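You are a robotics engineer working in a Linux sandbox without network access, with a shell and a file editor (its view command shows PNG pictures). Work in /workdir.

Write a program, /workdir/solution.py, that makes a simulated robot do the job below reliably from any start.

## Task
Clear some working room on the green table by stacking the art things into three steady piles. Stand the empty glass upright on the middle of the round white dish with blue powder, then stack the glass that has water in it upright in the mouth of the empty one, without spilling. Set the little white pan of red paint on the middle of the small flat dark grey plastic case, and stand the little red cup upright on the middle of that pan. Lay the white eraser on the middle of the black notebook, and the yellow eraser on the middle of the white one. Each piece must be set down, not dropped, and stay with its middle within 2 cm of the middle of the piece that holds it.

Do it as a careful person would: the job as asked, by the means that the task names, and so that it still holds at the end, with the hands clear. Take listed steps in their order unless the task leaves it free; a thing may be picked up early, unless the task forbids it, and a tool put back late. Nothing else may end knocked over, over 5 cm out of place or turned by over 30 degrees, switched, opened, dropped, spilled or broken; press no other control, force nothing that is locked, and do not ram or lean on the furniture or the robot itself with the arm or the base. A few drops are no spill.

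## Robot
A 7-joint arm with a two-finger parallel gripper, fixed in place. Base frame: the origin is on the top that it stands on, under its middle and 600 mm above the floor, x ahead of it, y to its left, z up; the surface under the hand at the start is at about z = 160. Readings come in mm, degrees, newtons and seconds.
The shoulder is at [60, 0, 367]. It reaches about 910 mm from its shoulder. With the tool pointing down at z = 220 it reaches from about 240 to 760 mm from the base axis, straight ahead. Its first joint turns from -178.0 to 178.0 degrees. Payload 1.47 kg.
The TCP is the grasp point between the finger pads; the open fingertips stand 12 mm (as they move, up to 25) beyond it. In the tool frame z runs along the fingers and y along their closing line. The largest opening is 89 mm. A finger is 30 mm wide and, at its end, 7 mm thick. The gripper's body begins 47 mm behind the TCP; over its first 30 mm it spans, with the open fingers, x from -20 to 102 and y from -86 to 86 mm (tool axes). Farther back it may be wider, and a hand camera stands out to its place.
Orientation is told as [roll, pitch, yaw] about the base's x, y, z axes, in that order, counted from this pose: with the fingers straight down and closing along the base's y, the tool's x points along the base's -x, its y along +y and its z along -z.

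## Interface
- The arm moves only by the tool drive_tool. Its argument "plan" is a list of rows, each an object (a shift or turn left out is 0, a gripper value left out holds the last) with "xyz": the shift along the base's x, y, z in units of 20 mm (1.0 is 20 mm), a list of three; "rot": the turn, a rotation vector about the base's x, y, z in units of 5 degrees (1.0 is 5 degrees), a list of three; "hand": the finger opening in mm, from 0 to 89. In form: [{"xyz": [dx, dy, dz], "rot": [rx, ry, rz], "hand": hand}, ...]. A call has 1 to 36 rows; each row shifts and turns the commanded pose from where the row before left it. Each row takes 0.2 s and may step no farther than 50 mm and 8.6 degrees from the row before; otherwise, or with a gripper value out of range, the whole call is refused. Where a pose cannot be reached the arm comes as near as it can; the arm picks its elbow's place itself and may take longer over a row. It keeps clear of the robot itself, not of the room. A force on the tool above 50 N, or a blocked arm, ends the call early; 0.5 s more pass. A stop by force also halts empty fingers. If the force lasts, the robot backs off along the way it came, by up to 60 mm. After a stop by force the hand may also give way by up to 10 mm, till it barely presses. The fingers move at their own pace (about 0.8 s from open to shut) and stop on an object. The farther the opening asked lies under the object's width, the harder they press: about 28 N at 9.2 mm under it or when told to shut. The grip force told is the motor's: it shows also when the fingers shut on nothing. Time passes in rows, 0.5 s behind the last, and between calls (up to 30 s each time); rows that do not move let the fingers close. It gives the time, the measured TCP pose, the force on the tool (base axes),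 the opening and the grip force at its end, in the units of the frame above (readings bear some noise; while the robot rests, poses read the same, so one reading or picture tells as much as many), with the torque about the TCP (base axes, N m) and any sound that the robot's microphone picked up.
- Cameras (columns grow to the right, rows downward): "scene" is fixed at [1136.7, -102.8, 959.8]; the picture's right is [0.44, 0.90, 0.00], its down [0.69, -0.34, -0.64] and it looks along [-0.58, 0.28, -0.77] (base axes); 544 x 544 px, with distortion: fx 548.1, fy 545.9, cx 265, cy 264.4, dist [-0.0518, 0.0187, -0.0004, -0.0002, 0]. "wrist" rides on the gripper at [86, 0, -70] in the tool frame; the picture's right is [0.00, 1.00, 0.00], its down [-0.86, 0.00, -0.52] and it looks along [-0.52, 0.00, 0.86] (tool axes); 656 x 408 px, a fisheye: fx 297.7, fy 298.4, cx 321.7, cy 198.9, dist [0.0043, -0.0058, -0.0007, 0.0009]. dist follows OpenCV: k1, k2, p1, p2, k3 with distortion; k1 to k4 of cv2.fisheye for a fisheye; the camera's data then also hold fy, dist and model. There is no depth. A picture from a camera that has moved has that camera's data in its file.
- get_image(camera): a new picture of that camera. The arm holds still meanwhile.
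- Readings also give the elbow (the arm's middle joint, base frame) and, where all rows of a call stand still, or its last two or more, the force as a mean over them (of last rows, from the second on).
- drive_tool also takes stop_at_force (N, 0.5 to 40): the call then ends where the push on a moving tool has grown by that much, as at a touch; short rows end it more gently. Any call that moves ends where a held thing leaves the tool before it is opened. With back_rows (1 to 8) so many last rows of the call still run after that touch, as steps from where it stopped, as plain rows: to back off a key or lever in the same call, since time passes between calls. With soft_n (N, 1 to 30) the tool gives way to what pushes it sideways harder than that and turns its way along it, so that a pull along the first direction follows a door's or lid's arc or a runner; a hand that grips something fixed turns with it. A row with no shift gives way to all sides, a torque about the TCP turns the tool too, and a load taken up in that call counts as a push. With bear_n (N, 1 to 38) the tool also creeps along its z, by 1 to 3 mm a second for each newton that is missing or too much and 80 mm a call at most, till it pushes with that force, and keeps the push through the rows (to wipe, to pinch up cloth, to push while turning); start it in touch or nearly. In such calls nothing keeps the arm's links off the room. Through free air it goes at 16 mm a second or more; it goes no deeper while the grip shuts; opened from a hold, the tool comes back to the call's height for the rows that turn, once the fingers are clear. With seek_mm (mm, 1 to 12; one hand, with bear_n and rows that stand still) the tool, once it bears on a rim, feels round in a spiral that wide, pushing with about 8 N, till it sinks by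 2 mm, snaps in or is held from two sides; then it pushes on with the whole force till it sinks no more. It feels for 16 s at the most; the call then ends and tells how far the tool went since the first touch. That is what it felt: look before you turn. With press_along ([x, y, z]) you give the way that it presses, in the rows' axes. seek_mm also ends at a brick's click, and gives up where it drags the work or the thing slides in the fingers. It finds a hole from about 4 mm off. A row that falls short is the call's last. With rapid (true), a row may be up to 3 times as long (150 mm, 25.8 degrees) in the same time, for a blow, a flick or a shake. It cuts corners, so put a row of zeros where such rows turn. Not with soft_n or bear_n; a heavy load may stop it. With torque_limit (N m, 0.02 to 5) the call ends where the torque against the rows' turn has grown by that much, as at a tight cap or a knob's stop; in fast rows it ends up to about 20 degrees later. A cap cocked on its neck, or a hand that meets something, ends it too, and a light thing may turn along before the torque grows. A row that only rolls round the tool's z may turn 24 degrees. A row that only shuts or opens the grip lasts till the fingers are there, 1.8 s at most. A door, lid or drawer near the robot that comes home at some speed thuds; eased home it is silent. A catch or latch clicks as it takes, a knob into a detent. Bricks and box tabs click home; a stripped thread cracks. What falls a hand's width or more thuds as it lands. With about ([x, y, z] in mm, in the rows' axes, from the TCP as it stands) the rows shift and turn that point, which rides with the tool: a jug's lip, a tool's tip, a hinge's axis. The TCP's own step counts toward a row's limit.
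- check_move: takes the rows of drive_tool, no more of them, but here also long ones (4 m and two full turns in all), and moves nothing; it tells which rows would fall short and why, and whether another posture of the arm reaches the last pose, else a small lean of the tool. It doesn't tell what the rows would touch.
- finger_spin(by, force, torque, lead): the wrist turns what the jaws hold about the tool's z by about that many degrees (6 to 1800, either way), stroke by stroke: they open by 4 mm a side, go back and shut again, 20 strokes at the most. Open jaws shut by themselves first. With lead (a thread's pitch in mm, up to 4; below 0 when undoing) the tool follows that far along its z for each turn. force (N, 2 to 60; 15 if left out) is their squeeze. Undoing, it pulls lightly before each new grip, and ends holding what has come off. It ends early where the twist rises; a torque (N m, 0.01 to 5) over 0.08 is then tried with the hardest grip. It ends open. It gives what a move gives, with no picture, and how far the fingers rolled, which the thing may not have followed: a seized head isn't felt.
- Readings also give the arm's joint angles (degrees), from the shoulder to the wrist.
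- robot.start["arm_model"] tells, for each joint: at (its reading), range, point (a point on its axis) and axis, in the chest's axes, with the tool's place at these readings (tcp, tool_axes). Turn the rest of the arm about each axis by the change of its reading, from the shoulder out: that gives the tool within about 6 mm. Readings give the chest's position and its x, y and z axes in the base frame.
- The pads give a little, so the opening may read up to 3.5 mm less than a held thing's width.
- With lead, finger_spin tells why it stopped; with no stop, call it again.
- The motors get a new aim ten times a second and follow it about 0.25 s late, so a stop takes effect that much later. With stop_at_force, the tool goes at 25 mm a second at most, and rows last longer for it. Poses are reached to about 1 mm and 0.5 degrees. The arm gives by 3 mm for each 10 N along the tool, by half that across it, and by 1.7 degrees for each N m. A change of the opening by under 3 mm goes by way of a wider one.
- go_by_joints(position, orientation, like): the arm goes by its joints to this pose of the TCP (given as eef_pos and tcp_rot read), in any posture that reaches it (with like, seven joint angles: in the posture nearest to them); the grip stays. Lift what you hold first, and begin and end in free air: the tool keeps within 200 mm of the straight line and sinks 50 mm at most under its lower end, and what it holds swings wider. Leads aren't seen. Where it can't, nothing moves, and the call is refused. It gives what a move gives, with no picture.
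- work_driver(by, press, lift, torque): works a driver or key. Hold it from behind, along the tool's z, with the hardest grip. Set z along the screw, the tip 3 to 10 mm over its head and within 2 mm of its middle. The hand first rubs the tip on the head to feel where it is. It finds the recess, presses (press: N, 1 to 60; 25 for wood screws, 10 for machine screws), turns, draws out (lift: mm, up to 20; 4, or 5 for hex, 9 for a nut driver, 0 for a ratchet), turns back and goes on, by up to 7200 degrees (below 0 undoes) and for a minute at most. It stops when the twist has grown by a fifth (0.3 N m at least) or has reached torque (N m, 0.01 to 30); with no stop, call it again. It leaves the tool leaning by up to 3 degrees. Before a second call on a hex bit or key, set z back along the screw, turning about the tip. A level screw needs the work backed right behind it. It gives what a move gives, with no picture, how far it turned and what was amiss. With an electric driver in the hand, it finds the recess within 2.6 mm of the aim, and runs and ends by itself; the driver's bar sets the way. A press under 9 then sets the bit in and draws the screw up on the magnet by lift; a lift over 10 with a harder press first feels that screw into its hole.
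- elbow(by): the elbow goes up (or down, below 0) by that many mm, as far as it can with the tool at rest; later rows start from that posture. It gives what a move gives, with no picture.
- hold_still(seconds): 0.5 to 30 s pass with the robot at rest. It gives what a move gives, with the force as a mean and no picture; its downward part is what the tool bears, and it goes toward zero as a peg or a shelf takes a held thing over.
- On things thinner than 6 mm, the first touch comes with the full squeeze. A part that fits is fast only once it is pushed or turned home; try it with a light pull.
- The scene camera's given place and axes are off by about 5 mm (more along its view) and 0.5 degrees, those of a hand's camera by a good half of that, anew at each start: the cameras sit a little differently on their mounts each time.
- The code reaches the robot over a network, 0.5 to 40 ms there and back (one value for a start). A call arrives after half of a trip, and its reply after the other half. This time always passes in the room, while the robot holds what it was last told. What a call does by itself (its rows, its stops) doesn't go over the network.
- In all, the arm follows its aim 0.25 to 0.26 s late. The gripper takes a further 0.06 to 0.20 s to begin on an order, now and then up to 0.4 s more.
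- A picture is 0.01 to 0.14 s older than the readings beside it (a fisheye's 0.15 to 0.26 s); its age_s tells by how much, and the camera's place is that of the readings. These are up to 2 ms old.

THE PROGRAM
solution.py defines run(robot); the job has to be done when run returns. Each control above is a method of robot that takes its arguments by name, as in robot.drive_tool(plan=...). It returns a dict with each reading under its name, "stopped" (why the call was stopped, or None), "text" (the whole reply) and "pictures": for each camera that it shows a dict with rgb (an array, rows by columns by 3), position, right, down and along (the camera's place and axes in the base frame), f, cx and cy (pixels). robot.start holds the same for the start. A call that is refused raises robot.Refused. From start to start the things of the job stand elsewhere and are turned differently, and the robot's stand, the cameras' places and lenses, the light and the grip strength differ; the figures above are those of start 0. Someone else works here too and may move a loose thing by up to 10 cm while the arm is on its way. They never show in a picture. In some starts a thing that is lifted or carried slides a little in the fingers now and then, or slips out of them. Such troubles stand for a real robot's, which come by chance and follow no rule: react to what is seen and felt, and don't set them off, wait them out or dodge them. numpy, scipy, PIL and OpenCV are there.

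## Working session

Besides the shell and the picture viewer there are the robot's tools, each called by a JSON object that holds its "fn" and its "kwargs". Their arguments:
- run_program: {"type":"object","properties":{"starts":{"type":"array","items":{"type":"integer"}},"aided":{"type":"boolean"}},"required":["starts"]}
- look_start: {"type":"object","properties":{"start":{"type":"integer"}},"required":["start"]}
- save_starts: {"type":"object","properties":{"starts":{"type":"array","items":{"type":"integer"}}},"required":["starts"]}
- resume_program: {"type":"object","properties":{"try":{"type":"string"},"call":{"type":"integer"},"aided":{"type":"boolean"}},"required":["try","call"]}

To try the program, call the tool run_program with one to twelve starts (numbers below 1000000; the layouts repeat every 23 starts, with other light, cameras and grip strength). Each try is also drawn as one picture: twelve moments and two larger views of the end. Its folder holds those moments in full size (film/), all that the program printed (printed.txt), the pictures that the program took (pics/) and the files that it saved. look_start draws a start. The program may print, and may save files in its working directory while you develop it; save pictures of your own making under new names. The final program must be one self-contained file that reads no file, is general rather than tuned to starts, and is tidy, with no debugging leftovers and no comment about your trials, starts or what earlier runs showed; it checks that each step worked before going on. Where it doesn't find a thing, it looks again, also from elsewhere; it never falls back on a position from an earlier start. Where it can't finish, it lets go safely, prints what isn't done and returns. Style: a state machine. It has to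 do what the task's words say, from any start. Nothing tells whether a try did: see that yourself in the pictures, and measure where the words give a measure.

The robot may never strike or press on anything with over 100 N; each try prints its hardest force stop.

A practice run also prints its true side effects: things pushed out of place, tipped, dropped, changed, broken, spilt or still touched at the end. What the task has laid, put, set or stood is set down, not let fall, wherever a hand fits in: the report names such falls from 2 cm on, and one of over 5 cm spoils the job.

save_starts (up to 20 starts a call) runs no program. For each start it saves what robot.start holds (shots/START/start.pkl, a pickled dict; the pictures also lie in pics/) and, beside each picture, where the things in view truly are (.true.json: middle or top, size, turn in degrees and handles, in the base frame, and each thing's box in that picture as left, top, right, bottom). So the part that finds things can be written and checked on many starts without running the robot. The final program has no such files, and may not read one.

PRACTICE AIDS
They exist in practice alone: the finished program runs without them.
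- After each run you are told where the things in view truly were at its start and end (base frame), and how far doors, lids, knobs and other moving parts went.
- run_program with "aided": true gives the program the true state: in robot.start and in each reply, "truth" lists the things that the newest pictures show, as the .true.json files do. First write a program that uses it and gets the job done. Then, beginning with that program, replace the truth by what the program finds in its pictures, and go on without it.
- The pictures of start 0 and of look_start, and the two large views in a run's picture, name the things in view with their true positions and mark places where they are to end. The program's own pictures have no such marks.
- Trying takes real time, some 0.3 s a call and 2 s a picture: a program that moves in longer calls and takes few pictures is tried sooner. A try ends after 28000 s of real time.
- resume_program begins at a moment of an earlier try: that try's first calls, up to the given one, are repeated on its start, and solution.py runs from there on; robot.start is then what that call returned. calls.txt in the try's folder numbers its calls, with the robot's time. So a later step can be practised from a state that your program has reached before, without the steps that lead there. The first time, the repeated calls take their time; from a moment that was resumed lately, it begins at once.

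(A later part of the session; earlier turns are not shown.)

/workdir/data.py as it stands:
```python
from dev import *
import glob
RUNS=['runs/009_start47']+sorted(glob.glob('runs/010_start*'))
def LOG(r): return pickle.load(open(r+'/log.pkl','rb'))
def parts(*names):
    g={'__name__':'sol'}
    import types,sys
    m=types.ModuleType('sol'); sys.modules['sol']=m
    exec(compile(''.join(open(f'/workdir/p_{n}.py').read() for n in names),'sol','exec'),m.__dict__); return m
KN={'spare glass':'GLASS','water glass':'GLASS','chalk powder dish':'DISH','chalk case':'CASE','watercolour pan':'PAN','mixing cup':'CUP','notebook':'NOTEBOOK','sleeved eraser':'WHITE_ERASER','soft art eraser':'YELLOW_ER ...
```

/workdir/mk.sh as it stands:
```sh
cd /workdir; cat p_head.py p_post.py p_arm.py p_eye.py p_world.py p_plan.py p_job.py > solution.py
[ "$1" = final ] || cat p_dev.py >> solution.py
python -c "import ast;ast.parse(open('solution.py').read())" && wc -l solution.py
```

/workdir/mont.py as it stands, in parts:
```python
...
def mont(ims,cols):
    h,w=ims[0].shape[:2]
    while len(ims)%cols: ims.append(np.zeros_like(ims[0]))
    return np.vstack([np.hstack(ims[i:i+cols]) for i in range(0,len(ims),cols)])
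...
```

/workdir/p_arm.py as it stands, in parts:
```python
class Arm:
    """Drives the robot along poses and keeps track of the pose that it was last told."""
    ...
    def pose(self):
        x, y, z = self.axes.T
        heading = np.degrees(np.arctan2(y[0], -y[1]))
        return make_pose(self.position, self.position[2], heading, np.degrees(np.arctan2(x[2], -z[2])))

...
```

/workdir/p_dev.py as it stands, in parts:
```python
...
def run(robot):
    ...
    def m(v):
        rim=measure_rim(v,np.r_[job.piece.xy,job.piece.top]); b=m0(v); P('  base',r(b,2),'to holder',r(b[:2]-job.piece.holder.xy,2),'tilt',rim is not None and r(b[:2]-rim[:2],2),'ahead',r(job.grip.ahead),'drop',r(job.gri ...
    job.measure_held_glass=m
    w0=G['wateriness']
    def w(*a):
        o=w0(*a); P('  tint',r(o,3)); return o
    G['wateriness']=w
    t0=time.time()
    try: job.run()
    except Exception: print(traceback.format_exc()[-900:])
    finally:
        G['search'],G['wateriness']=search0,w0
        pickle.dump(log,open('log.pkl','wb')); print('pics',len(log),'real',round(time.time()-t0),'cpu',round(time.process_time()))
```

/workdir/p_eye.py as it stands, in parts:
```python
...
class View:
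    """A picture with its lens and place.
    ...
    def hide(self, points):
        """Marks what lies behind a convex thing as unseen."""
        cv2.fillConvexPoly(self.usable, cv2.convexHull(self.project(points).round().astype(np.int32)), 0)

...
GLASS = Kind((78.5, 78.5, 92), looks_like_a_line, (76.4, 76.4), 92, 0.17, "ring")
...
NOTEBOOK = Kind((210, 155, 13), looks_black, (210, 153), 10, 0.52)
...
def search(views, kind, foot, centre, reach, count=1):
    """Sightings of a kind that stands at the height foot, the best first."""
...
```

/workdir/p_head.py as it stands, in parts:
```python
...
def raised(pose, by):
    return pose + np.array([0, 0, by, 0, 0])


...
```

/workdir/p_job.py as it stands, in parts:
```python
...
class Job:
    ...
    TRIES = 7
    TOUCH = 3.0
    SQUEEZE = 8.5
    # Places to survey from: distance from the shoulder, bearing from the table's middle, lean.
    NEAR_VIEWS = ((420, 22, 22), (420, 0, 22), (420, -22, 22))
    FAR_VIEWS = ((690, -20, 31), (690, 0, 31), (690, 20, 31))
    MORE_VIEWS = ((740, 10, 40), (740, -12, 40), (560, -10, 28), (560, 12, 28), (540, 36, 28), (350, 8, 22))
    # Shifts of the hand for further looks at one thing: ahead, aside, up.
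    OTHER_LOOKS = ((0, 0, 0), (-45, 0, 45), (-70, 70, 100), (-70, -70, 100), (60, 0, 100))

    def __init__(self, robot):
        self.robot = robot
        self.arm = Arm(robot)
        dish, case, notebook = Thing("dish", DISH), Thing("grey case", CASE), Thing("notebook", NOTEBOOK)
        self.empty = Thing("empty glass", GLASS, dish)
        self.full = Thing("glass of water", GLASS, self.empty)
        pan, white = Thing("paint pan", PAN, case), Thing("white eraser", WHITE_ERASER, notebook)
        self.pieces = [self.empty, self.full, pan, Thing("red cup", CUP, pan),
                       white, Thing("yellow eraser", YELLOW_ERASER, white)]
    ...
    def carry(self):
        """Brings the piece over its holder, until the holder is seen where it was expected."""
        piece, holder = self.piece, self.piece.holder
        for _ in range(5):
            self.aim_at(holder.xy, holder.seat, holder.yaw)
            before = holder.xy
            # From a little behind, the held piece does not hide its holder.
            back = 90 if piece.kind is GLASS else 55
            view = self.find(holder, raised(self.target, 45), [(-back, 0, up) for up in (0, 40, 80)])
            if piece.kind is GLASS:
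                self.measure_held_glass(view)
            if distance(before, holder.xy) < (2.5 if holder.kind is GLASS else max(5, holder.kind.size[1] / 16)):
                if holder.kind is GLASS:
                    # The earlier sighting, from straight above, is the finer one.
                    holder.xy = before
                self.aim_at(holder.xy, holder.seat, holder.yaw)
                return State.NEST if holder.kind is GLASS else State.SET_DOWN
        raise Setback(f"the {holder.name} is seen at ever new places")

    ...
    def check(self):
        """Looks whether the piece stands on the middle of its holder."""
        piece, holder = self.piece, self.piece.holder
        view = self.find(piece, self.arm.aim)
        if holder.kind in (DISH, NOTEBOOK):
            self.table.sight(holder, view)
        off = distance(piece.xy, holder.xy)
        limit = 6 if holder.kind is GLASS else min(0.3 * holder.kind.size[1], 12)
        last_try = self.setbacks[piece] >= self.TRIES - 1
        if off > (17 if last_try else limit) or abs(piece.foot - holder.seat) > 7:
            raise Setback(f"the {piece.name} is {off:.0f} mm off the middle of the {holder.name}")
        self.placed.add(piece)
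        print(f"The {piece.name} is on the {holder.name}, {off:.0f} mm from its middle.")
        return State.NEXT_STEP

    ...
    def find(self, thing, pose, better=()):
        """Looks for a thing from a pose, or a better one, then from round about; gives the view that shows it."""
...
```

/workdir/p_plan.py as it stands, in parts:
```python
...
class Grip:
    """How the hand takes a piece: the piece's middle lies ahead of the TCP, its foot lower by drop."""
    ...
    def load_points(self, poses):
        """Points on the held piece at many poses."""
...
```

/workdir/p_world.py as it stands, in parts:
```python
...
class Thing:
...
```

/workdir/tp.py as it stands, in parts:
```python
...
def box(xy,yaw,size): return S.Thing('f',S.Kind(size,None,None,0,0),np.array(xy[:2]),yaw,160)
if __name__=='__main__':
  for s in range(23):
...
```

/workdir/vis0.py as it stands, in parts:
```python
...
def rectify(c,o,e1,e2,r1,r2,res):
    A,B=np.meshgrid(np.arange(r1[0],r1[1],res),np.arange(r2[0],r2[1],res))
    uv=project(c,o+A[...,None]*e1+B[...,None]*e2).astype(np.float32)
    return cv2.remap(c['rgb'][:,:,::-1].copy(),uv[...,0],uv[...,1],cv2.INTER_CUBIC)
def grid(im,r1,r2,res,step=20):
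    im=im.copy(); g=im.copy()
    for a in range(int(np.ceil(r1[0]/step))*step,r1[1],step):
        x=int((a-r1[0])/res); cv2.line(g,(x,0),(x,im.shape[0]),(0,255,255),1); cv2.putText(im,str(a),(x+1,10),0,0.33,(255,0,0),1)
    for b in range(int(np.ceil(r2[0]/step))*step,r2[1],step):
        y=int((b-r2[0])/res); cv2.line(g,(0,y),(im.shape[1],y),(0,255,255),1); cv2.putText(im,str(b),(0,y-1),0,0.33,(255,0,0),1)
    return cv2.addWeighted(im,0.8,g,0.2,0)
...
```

{"fn": "run_program", "kwargs": {"starts": [70], "aided": true}}

```text
start 70: the program ran to its end; ended at 343 s after 164 calls; force stops 0; side effects: none; picture: runs/012_start70/film.png
truly, at the start (base frame, mm): spare glass middle [880.0, 271.0, 206.0], turned 162.0 degrees; chalk powder dish middle [740.0, 170.0, 165.0], turned 180.0 degrees; water glass middle [908.0, 113.0, 206.0], turned -135.0 degrees; watercolour pan middle [469.0, 100.0, 166.0], turned -40.0 degrees; chalk case middle [646.0, 125.0, 165.0], turned 15.0 degrees; mixing cup middle [499.0, 183.0, 170.0], turned 107.0 degrees; sleeved eraser middle [666.0, 245.0, 166.0], turned 180.0 degrees; notebook middle [461.0, 399.0, 167.0], turned 65.0 degrees; soft art eraser middle [404.0, 54.0, 167.0], turned 180.0 degrees; light box power button middle [445.0, -95.0, 182.0], slid to -0.0 (shut 0.0, open 2.0); electric pencil sharpener plug middle [450.0, -5.0, 175.0], turned 180.0 degrees; spray bottle trigger middle [142.0, -246.0, 225.0], turned to -0.0 degrees (shut 0.0, open 20.0); electric pencil sharpener cord middle [545.0, 34.0, 168.0]; light box middle [610.0, -235.0, 171.0], turned 180.0 degrees
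truly, at the end (base frame, mm): spare glass middle [741.0, 171.0, 215.0], turned 158.0 degrees; chalk powder dish middle [740.0, 170.0, 165.0], turned 180.0 degrees; water glass middle [741.0, 171.0, 289.0], turned -128.0 degrees; watercolour pan middle [649.0, 124.0, 178.0], turned 59.0 degrees; chalk case middle [646.0, 125.0, 165.0], turned 15.0 degrees; mixing cup middle [651.0, 124.0, 193.0], turned 62.0 degrees; sleeved eraser middle [461.0, 402.0, 179.0], turned 155.0 degrees; notebook middle [461.0, 399.0, 167.0], turned 65.0 degrees; soft art eraser middle [465.0, 401.0, 191.0], turned 157.0 degrees; electric pencil sharpener plug middle [450.0, -5.0, 175.0], turned 180.0 degrees; electric pencil sharpener cord middle [545.0, 34.0, 168.0]; chalk case lid middle [646.0, 125.0, 171.0], turned to -0.0 degrees (shut 0.0, open 140.0); light box power button middle [445.0, -95.0, 182.0], slid to -0.0 (shut 0.0, open 2.0); electric pencil sharpener middle [700.0, 5.0, 216.0], turned 180.0 degrees; shavings drawer middle [700.0, 27.0, 186.0], turned 180.0 degrees
truly, parts that move: light box power button slides from 0 (shut) to 2 (open) mm: -0 at the start, -0 to -0 on the way, -0 at the end; spray bottle trigger turns from 0 (shut) to 20 (open) degrees: -0 at the start, -0 to -0 on the way, -0 at the end; chalk case lid turns from 0 (shut) to 140 (open) degrees: -0 at the start, -0 to -0 on the way, -0 at the end
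The empty glass is on the dish, 4 mm from its middle.
The glass of water is on the empty glass, 0 mm from its middle.
The paint pan is on the grey case, 2 mm from its middle.
The red cup is on the paint pan, 2 mm from its middle.
The white eraser is on the notebook, 2 mm from its middle.
TAKE: the fingers met something 6 mm short of the yellow eraser
The yellow eraser is on the white eraser, 5 mm from its middle.
All three piles stand.
pics 37 real 541 cpu 69
```

```bash
cd /workdir && cat > tr.sh <<'E'
#!/bin/sh
# condensed trace
cut -c1-${2:-150} runs/$1/trace.txt | grep -v 'picture' | awk '!/^  #/ || /force|stop|left/' | grep -v -E '^(NEXT_STEP|RELEASE|SET_DOWN)' | sed -e 's/stopped in row.*/STOP/' -e 's/ j \[[^]]*\]//'
E
sh tr.sh 012_start70 | tail -62
```

```text
  plan [908.9, 113.2, 239.0, 7.6, 50.0] w 78.5 open 89.0 ahead 0 turn 0 room [19.5]
CARRY glass of water
  sight empty glass True [741.9, 172.3] 169.0 err [0.9, 1.3] scores [0.65]
  base [654.6, 149.57, 286.33] to holder [-87.34, -22.71] tilt [-0.05, 0.45] ahead 0.2 drop 79.5
NEST glass of water
  base [742.21, 171.55, 279.97] to holder [0.45, 0.18] tilt [0.38, 0.37] ahead 0.8 drop 79.9
  base [740.84, 170.85, 266.71] to holder [-0.92, -0.52] tilt [0.26, 0.55] ahead 0.4 drop 79.6
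  base [741.09, 172.01, 266.5] to holder [-0.67, 0.65] tilt [0.22, 0.66] ahead 0.4 drop 79.9
  #64 drive 132.0 [741.8, 171.4, 322.1] F [-0.1, -0.6, -1.9] op 79.3 3.0 STOP
CHECK glass of water
  sight glass of water True [741.8, 171.7] 242.0 err [0.8, 0.7] scores [0.89]
APPROACH paint pan
  sight paint pan True [470.0, 99.8] 160.0 err [1.0, -0.2] scores [0.67]
TAKE paint pan
  plan [472.6, 102.9, 191.0, -129.0, 30.0] w 44 open 60.0 ahead 4 turn 90 room [39.0]
CARRY paint pan
  sight grey case True [648.0, 124.3] 160.0 err [2.0, -0.7] scores [0.82]
  #84 drive 179.8 [644.5, 126.6, 203.4] F [0.5, -0.2, -0.3] op 43.7 3.0 STOP
CHECK paint pan
  sight paint pan True [650.5, 124.6] 172.0 err [1.5, 0.6] scores [0.65]
APPROACH red cup
  sight red cup True [499.5, 182.8] 160.0 err [0.5, -0.2] scores [0.77]
TAKE red cup
  plan [499.5, 182.8, 195.3, 15.0, 30.0] w 50 open 66.0 ahead 0 turn 90 room [55.0]
CARRY red cup
  sight paint pan True [651.0, 124.1] 172.0 err [2.0, 0.1] scores [0.66]
  #100 drive 213.8 [651.6, 124.2, 218.3] F [-0.9, -0.5, 1.7] op 48.0 3.0 STOP
CHECK red cup
  sight red cup True [652.1, 125.2] 183.0 err [1.1, 1.2] scores [0.73]
APPROACH white eraser
  sight white eraser True [667.5, 245.3] 160.0 err [1.5, 0.3] scores [0.83]
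TAKE white eraser
  plan [667.5, 245.3, 191.0, -0.0, 15.0] w 24 open 40.0 ahead 0 turn 0 room [18.3]
CARRY white eraser
  sight notebook True [445.0, 409.3] 160.0 err [-16.0, 10.3] scores [0.85]
  sight notebook True [462.0, 401.3] 160.0 err [1.0, 2.3] scores [0.8]
  sight notebook True [445.0, 409.3] 160.0 err [-16.0, 10.3] scores [0.85]
  sight notebook True [461.0, 401.3] 160.0 err [0.0, 2.3] scores [0.81]
  sight notebook True [463.0, 401.3] 160.0 err [2.0, 2.3] scores [0.85]
  #128 drive 262.7 [462.7, 401.5, 205.1] F [-0.5, 0.3, 0.1] op 23.9 3.0 STOP
CHECK white eraser
  sight white eraser True [463.2, 402.0] 173.0 err [2.2, 0.0] scores [0.59]
  sight notebook True [464.0, 400.3] 160.0 err [3.0, 1.3] scores [0.87]
APPROACH yellow eraser
  sight yellow eraser True [405.0, 53.8] 160.0 err [1.0, -0.2] scores [0.83]
TAKE yellow eraser
  plan [404.8, 57.8, 190.9, -87.0, 30.0] w 45 open 61.0 ahead 4 turn 90 room [28.1]
  #138 drive 285.9 [405.1, 58.0, 196.9] F [0.5, -1.1, 1.6] op 61.0 3.0 STOP
  SETBACK the fingers met something 6 mm short of the yellow eraser
RECOVER yellow eraser
APPROACH yellow eraser
  sight yellow eraser True [405.5, 54.3] 160.0 err [1.5, 0.3] scores [0.83]
TAKE yellow eraser
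  plan [397.8, 56.3, 188.0, -15.0, 0.0] w 22 open 45.8 ahead 8 turn 0 room [31.6]
  #147 drive 309.8 [397.8, 56.2, 186.5] F [-0.1, 0.5, 0.8] op 46.0 3.0 STOP
CARRY yellow eraser
  sight white eraser True [462.7, 401.5] 173.0 err [1.7, -0.5] scores [0.64]
  #154 drive 327.1 [455.4, 405.2, 213.4] F [-1.0, -0.1, 0.3] op 22.1 3.0 STOP
CHECK yellow eraser
  sight yellow eraser True [467.2, 400.4] 185.0 err [2.2, -0.6] scores [0.66]
INSPECT 
PARK 
```

View /workdir/runs/012_start70/film.png

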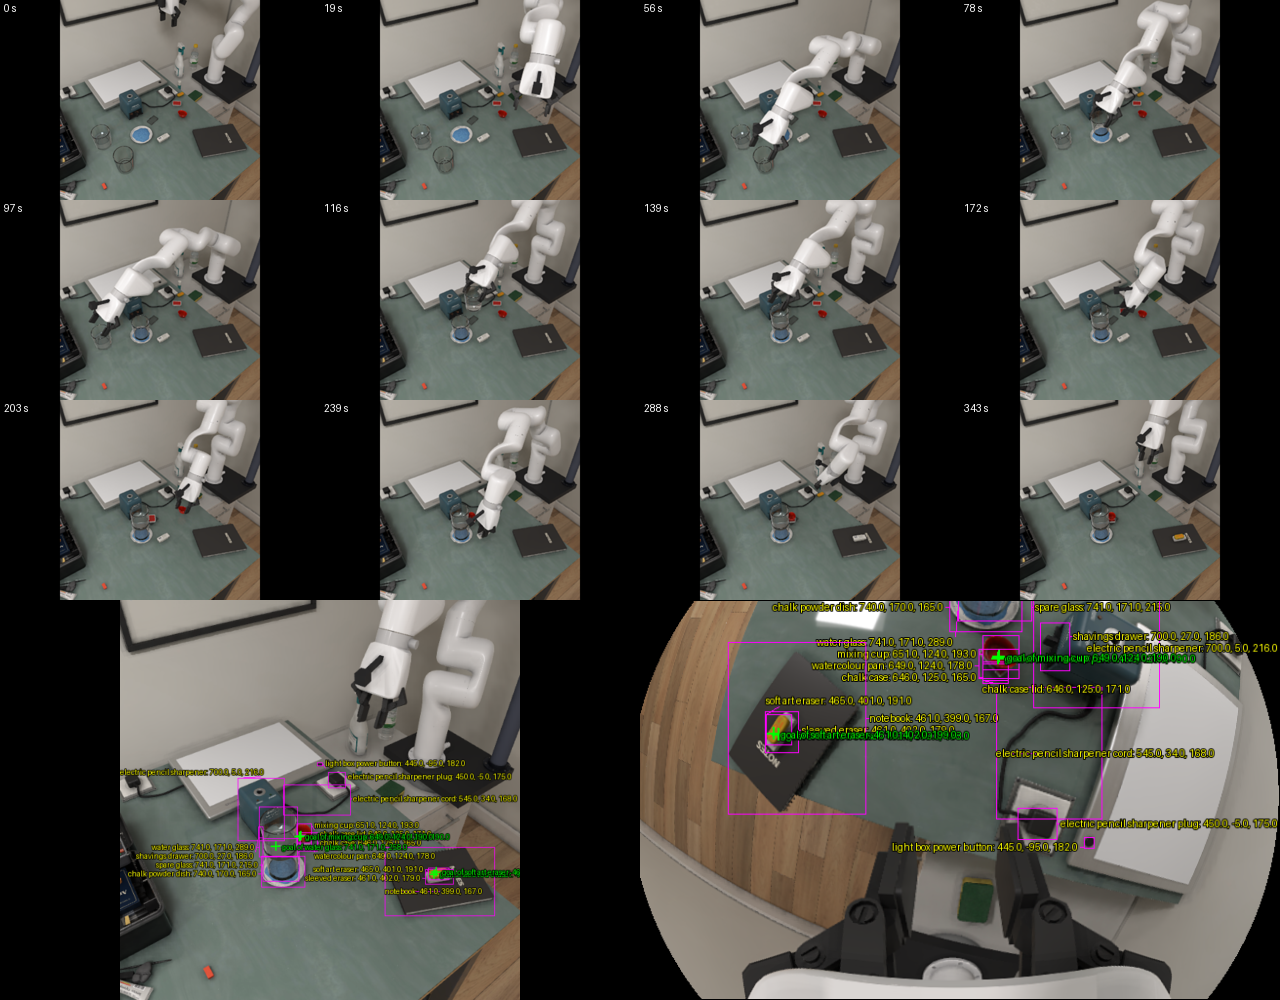

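```bash
cd /workdir && cat > sv.py <<'E'
from data import *
import sys
S=parts('head','post','arm','eye','world','plan')
def mount(run):
    import re
    return np.array(eval(re.search(r'mount (\[.*?\])',open(f'runs/{run}/trace.txt').read()).group(1)))
KIND={'empty glass':S.GLASS,'glass of water':S.GLASS,'paint pan':S.PAN,'red cup':S.CUP,'white eraser':S.WHITE_ERASER,'yellow eraser':S.YELLOW_ERASER}
def view(run,e):
    st,pic,rd,tr,nm,g=e
    v=S.View(pic,rd['opening'],mount(run))
    if g and KIND[nm] is not S.GLASS:
        A=S.Arm.__new__(S.Arm); A.reading=rd
        v.hide(S.Grip(S.Thing('c',KIND[nm]),None,39,55,*g).load_points(A.pose[None])[0])
    return v
def draw(run,e,k=1):
    v=view(run,e); im=e[1]['rgb'][:,:,::-1].copy()
    cs,_=cv2.findContours(v.usable,cv2.RETR_LIST,cv2.CHAIN_APPROX_NONE)
    im=cv2.resize(im,None,fx=k,fy=k,interpolation=cv2.INTER_CUBIC)
    cv2.polylines(im,[(c*k).astype(np.int32) for c in cs],True,(0,255,255),1)
    return im
if __name__=='__main__':
    run=sys.argv[1]; L=LOG('runs/'+run); ims=[]
    for i in map(int,sys.argv[2:]):
        im=draw(run,L[i]); cv2.putText(im,f'{i} {L[i][0]}',(5,15),0,0.5,(0,255,255),1); ims.append(im)
    cv2.imwrite('v/a.png',mont(ims,min(2,len(ims))))
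E
grep -B1 'sight notebook' runs/012_start70/trace.txt | grep picture; python3 sv.py 012_start70 24 25
```

```text
  #118 picture 24
  #120 picture 25
  #122 picture 26
  #124 picture 27
  #126 picture 28
```

View /workdir/v/a.png

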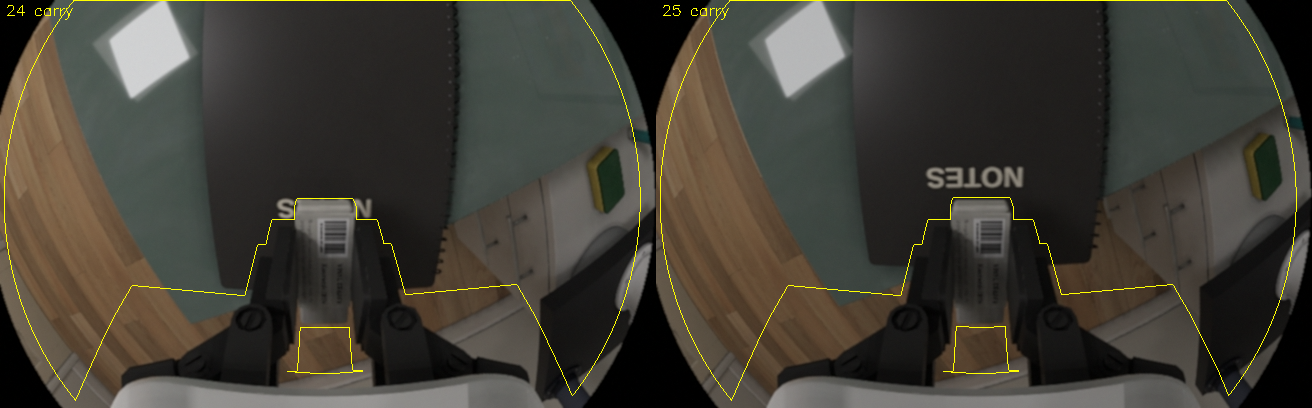

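```bash
cd /workdir && grep -B1 'sight yellow' runs/012_start70/trace.txt | grep picture; sed -n '/^TAKE yellow/,/^CARRY/p' runs/012_start70/trace.txt | cut -c1-170; cat > t.py <<'E'
from sv import *
run='012_start70'; L=LOG('runs/'+run)
ims=[]
for i in (31,32):
    e=L[i]
    im=rectify(e[1],np.array([404,54,169.]),np.array([1.,0,0]),np.array([0,-1.,0]),(-80,80),(-70,70),0.25)
    ims.append(grid(im,(-80,80),(-70,70),0.25))
cv2.imwrite('v/a.png',np.hstack(ims))
E
python3 t.py
```

```text
  #133 picture 30
  #142 picture 31
  #157 picture 33
TAKE yellow eraser
  plan [404.8, 57.8, 190.9, -87.0, 30.0] w 45 open 61.0 ahead 4 turn 90 room [28.1]
  #136 drive 280.7 [405.3, 57.4, 250.3] F [-0.5, 0.1, 0.0] op 61.0 j [22.0, -8.0, 4.0, 141.0, -30.0, 64.0, 130.0]   
  #137 drive 284.1 [404.3, 57.2, 203.1] F [-0.3, -0.2, 0.2] op 61.0 j [21.0, -2.0, 4.0, 144.0, -34.0, 56.0, 136.0] 3.0  
  #138 drive 285.9 [405.1, 58.0, 196.9] F [0.5, -1.1, 1.6] op 61.0 j [21.0, -1.0, 4.0, 144.0, -35.0, 55.0, 136.0] 3.0 stopped in row 7: the force on the tool changed by a
  SETBACK the fingers met something 6 mm short of the yellow eraser
RECOVER yellow eraser
  #139 drive 288.2 [405.0, 58.1, 250.6] F [1.6, -0.2, -1.1] op 61.0 j [21.0, -8.0, 4.0, 141.0, -30.0, 63.0, 130.0]   
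NEXT_STEP yellow eraser
APPROACH yellow eraser
  #140 drive 292.4 [404.9, 57.9, 250.4] F [0.3, 1.1, -0.1] op 46.0 j [21.0, -8.0, 4.0, 141.0, -30.0, 63.0, 130.0]   
  #141 drive 296.5 [397.5, 54.5, 247.8] F [0.0, -0.3, -0.3] op 46.0 j [36.0, -21.0, -27.0, 150.0, -12.0, 50.0, 31.0]   
  #142 picture 31
  sight yellow eraser True [405.5, 54.3] 160.0 err [1.5, 0.3] scores [0.83]
  #143 drive 301.6 [397.6, 56.6, 247.7] F [-0.1, 0.5, 0.0] op 46.0 j [36.0, -21.0, -26.0, 149.0, -12.0, 50.0, 34.0]   
  #144 drive 302.3 [397.6, 56.6, 247.8] F [0.4, 0.0, 0.0] op 46.0 j [36.0, -21.0, -26.0, 150.0, -12.0, 50.0, 34.0]   
TAKE yellow eraser
  plan [397.8, 56.3, 188.0, -15.0, 0.0] w 22 open 45.8 ahead 8 turn 0 room [31.6]
  #145 drive 303.4 [397.6, 56.6, 247.8] F [-1.0, 0.2, 0.1] op 46.0 j [36.0, -21.0, -26.0, 150.0, -12.0, 50.0, 34.0]   
  #146 drive 306.7 [397.3, 56.3, 203.0] F [0.4, 0.3, -0.6] op 46.0 j [36.0, -14.0, -28.0, 153.0, -10.0, 40.0, 32.0] 3.0  
  #147 drive 309.8 [397.8, 56.2, 186.5] F [-0.1, 0.5, 0.8] op 46.0 j [37.0, -11.0, -28.0, 154.0, -9.0, 36.0, 31.0] 3.0 stopped in row 12: the force on the tool changed by
  #148 drive 310.9 [397.7, 56.3, 187.5] F [-0.6, -0.6, 0.4] op 46.0 j [37.0, -11.0, -28.0, 154.0, -9.0, 36.0, 31.0]   
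  #149 drive 312.7 [397.7, 56.2, 188.6] F [-1.0, -0.3, 2.3] op 22.1 j [37.0, -11.0, -28.0, 154.0, -9.0, 37.0, 31.0]   
  #150 drive 314.4 [397.8, 56.1, 217.3] F [0.1, 0.5, -0.1] op 22.1 j [36.0, -16.0, -27.0, 152.0, -11.0, 43.0, 33.0]   
CARRY yellow eraser
```

View /workdir/v/a.png

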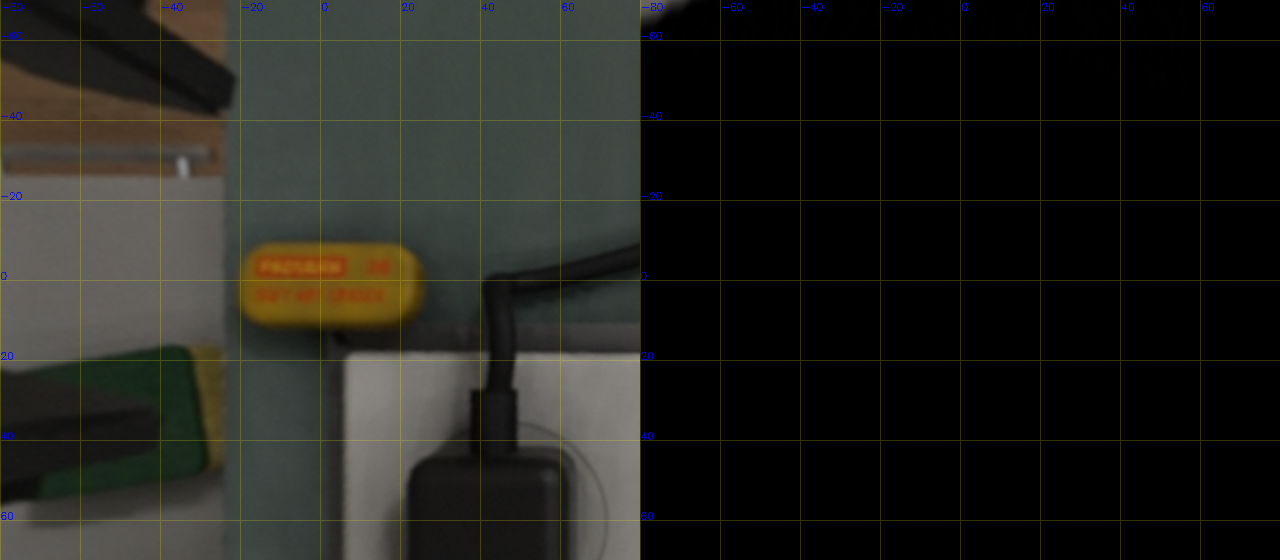

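```bash
cd /workdir && python3 - <<'E'
s=open('p_job.py').read()
s=s.replace('''            # From a little behind, the held piece does not hide its holder.
            back = 90 if piece.kind is GLASS else 55
            view = self.find(holder, raised(self.target, 45), [(-back, 0, up) for up in (0, 40, 80)])
''','''            # From a little behind, the held piece does not hide its holder.
            behind = [(-90 if piece.kind is GLASS else -55, 0, up) for up in (0, 40, 80)]
            view = self.find(holder, raised(self.target, 45), self.HIGH_LOOKS if holder.kind is NOTEBOOK else behind)
''')
s=s.replace('''(60, 0, 100))
''','''(60, 0, 100))
    HIGH_LOOKS = ((0, 0, 110), (-30, 0, 130), (0, 0, 80))
''')
s=s.replace('''        view = self.find(piece, self.arm.aim)
''','''        view = self.find(piece, self.arm.aim, self.HIGH_LOOKS if holder.kind is NOTEBOOK else ())
''')
open('p_job.py','w').write(s)
s=open('p_dev.py').read()
s=s.replace("    try: job.run()\n","    import builtins\n    G['print']=lambda *a,**k: builtins.print(*a,**k) if k or not str(a[0]).startswith('The ') else None\n    try: job.run()\n")
open('p_dev.py','w').write(s)
E
sh mk.sh && python3 -c "import solution" && echo ok
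```

```text
1268 solution.py
ok
```

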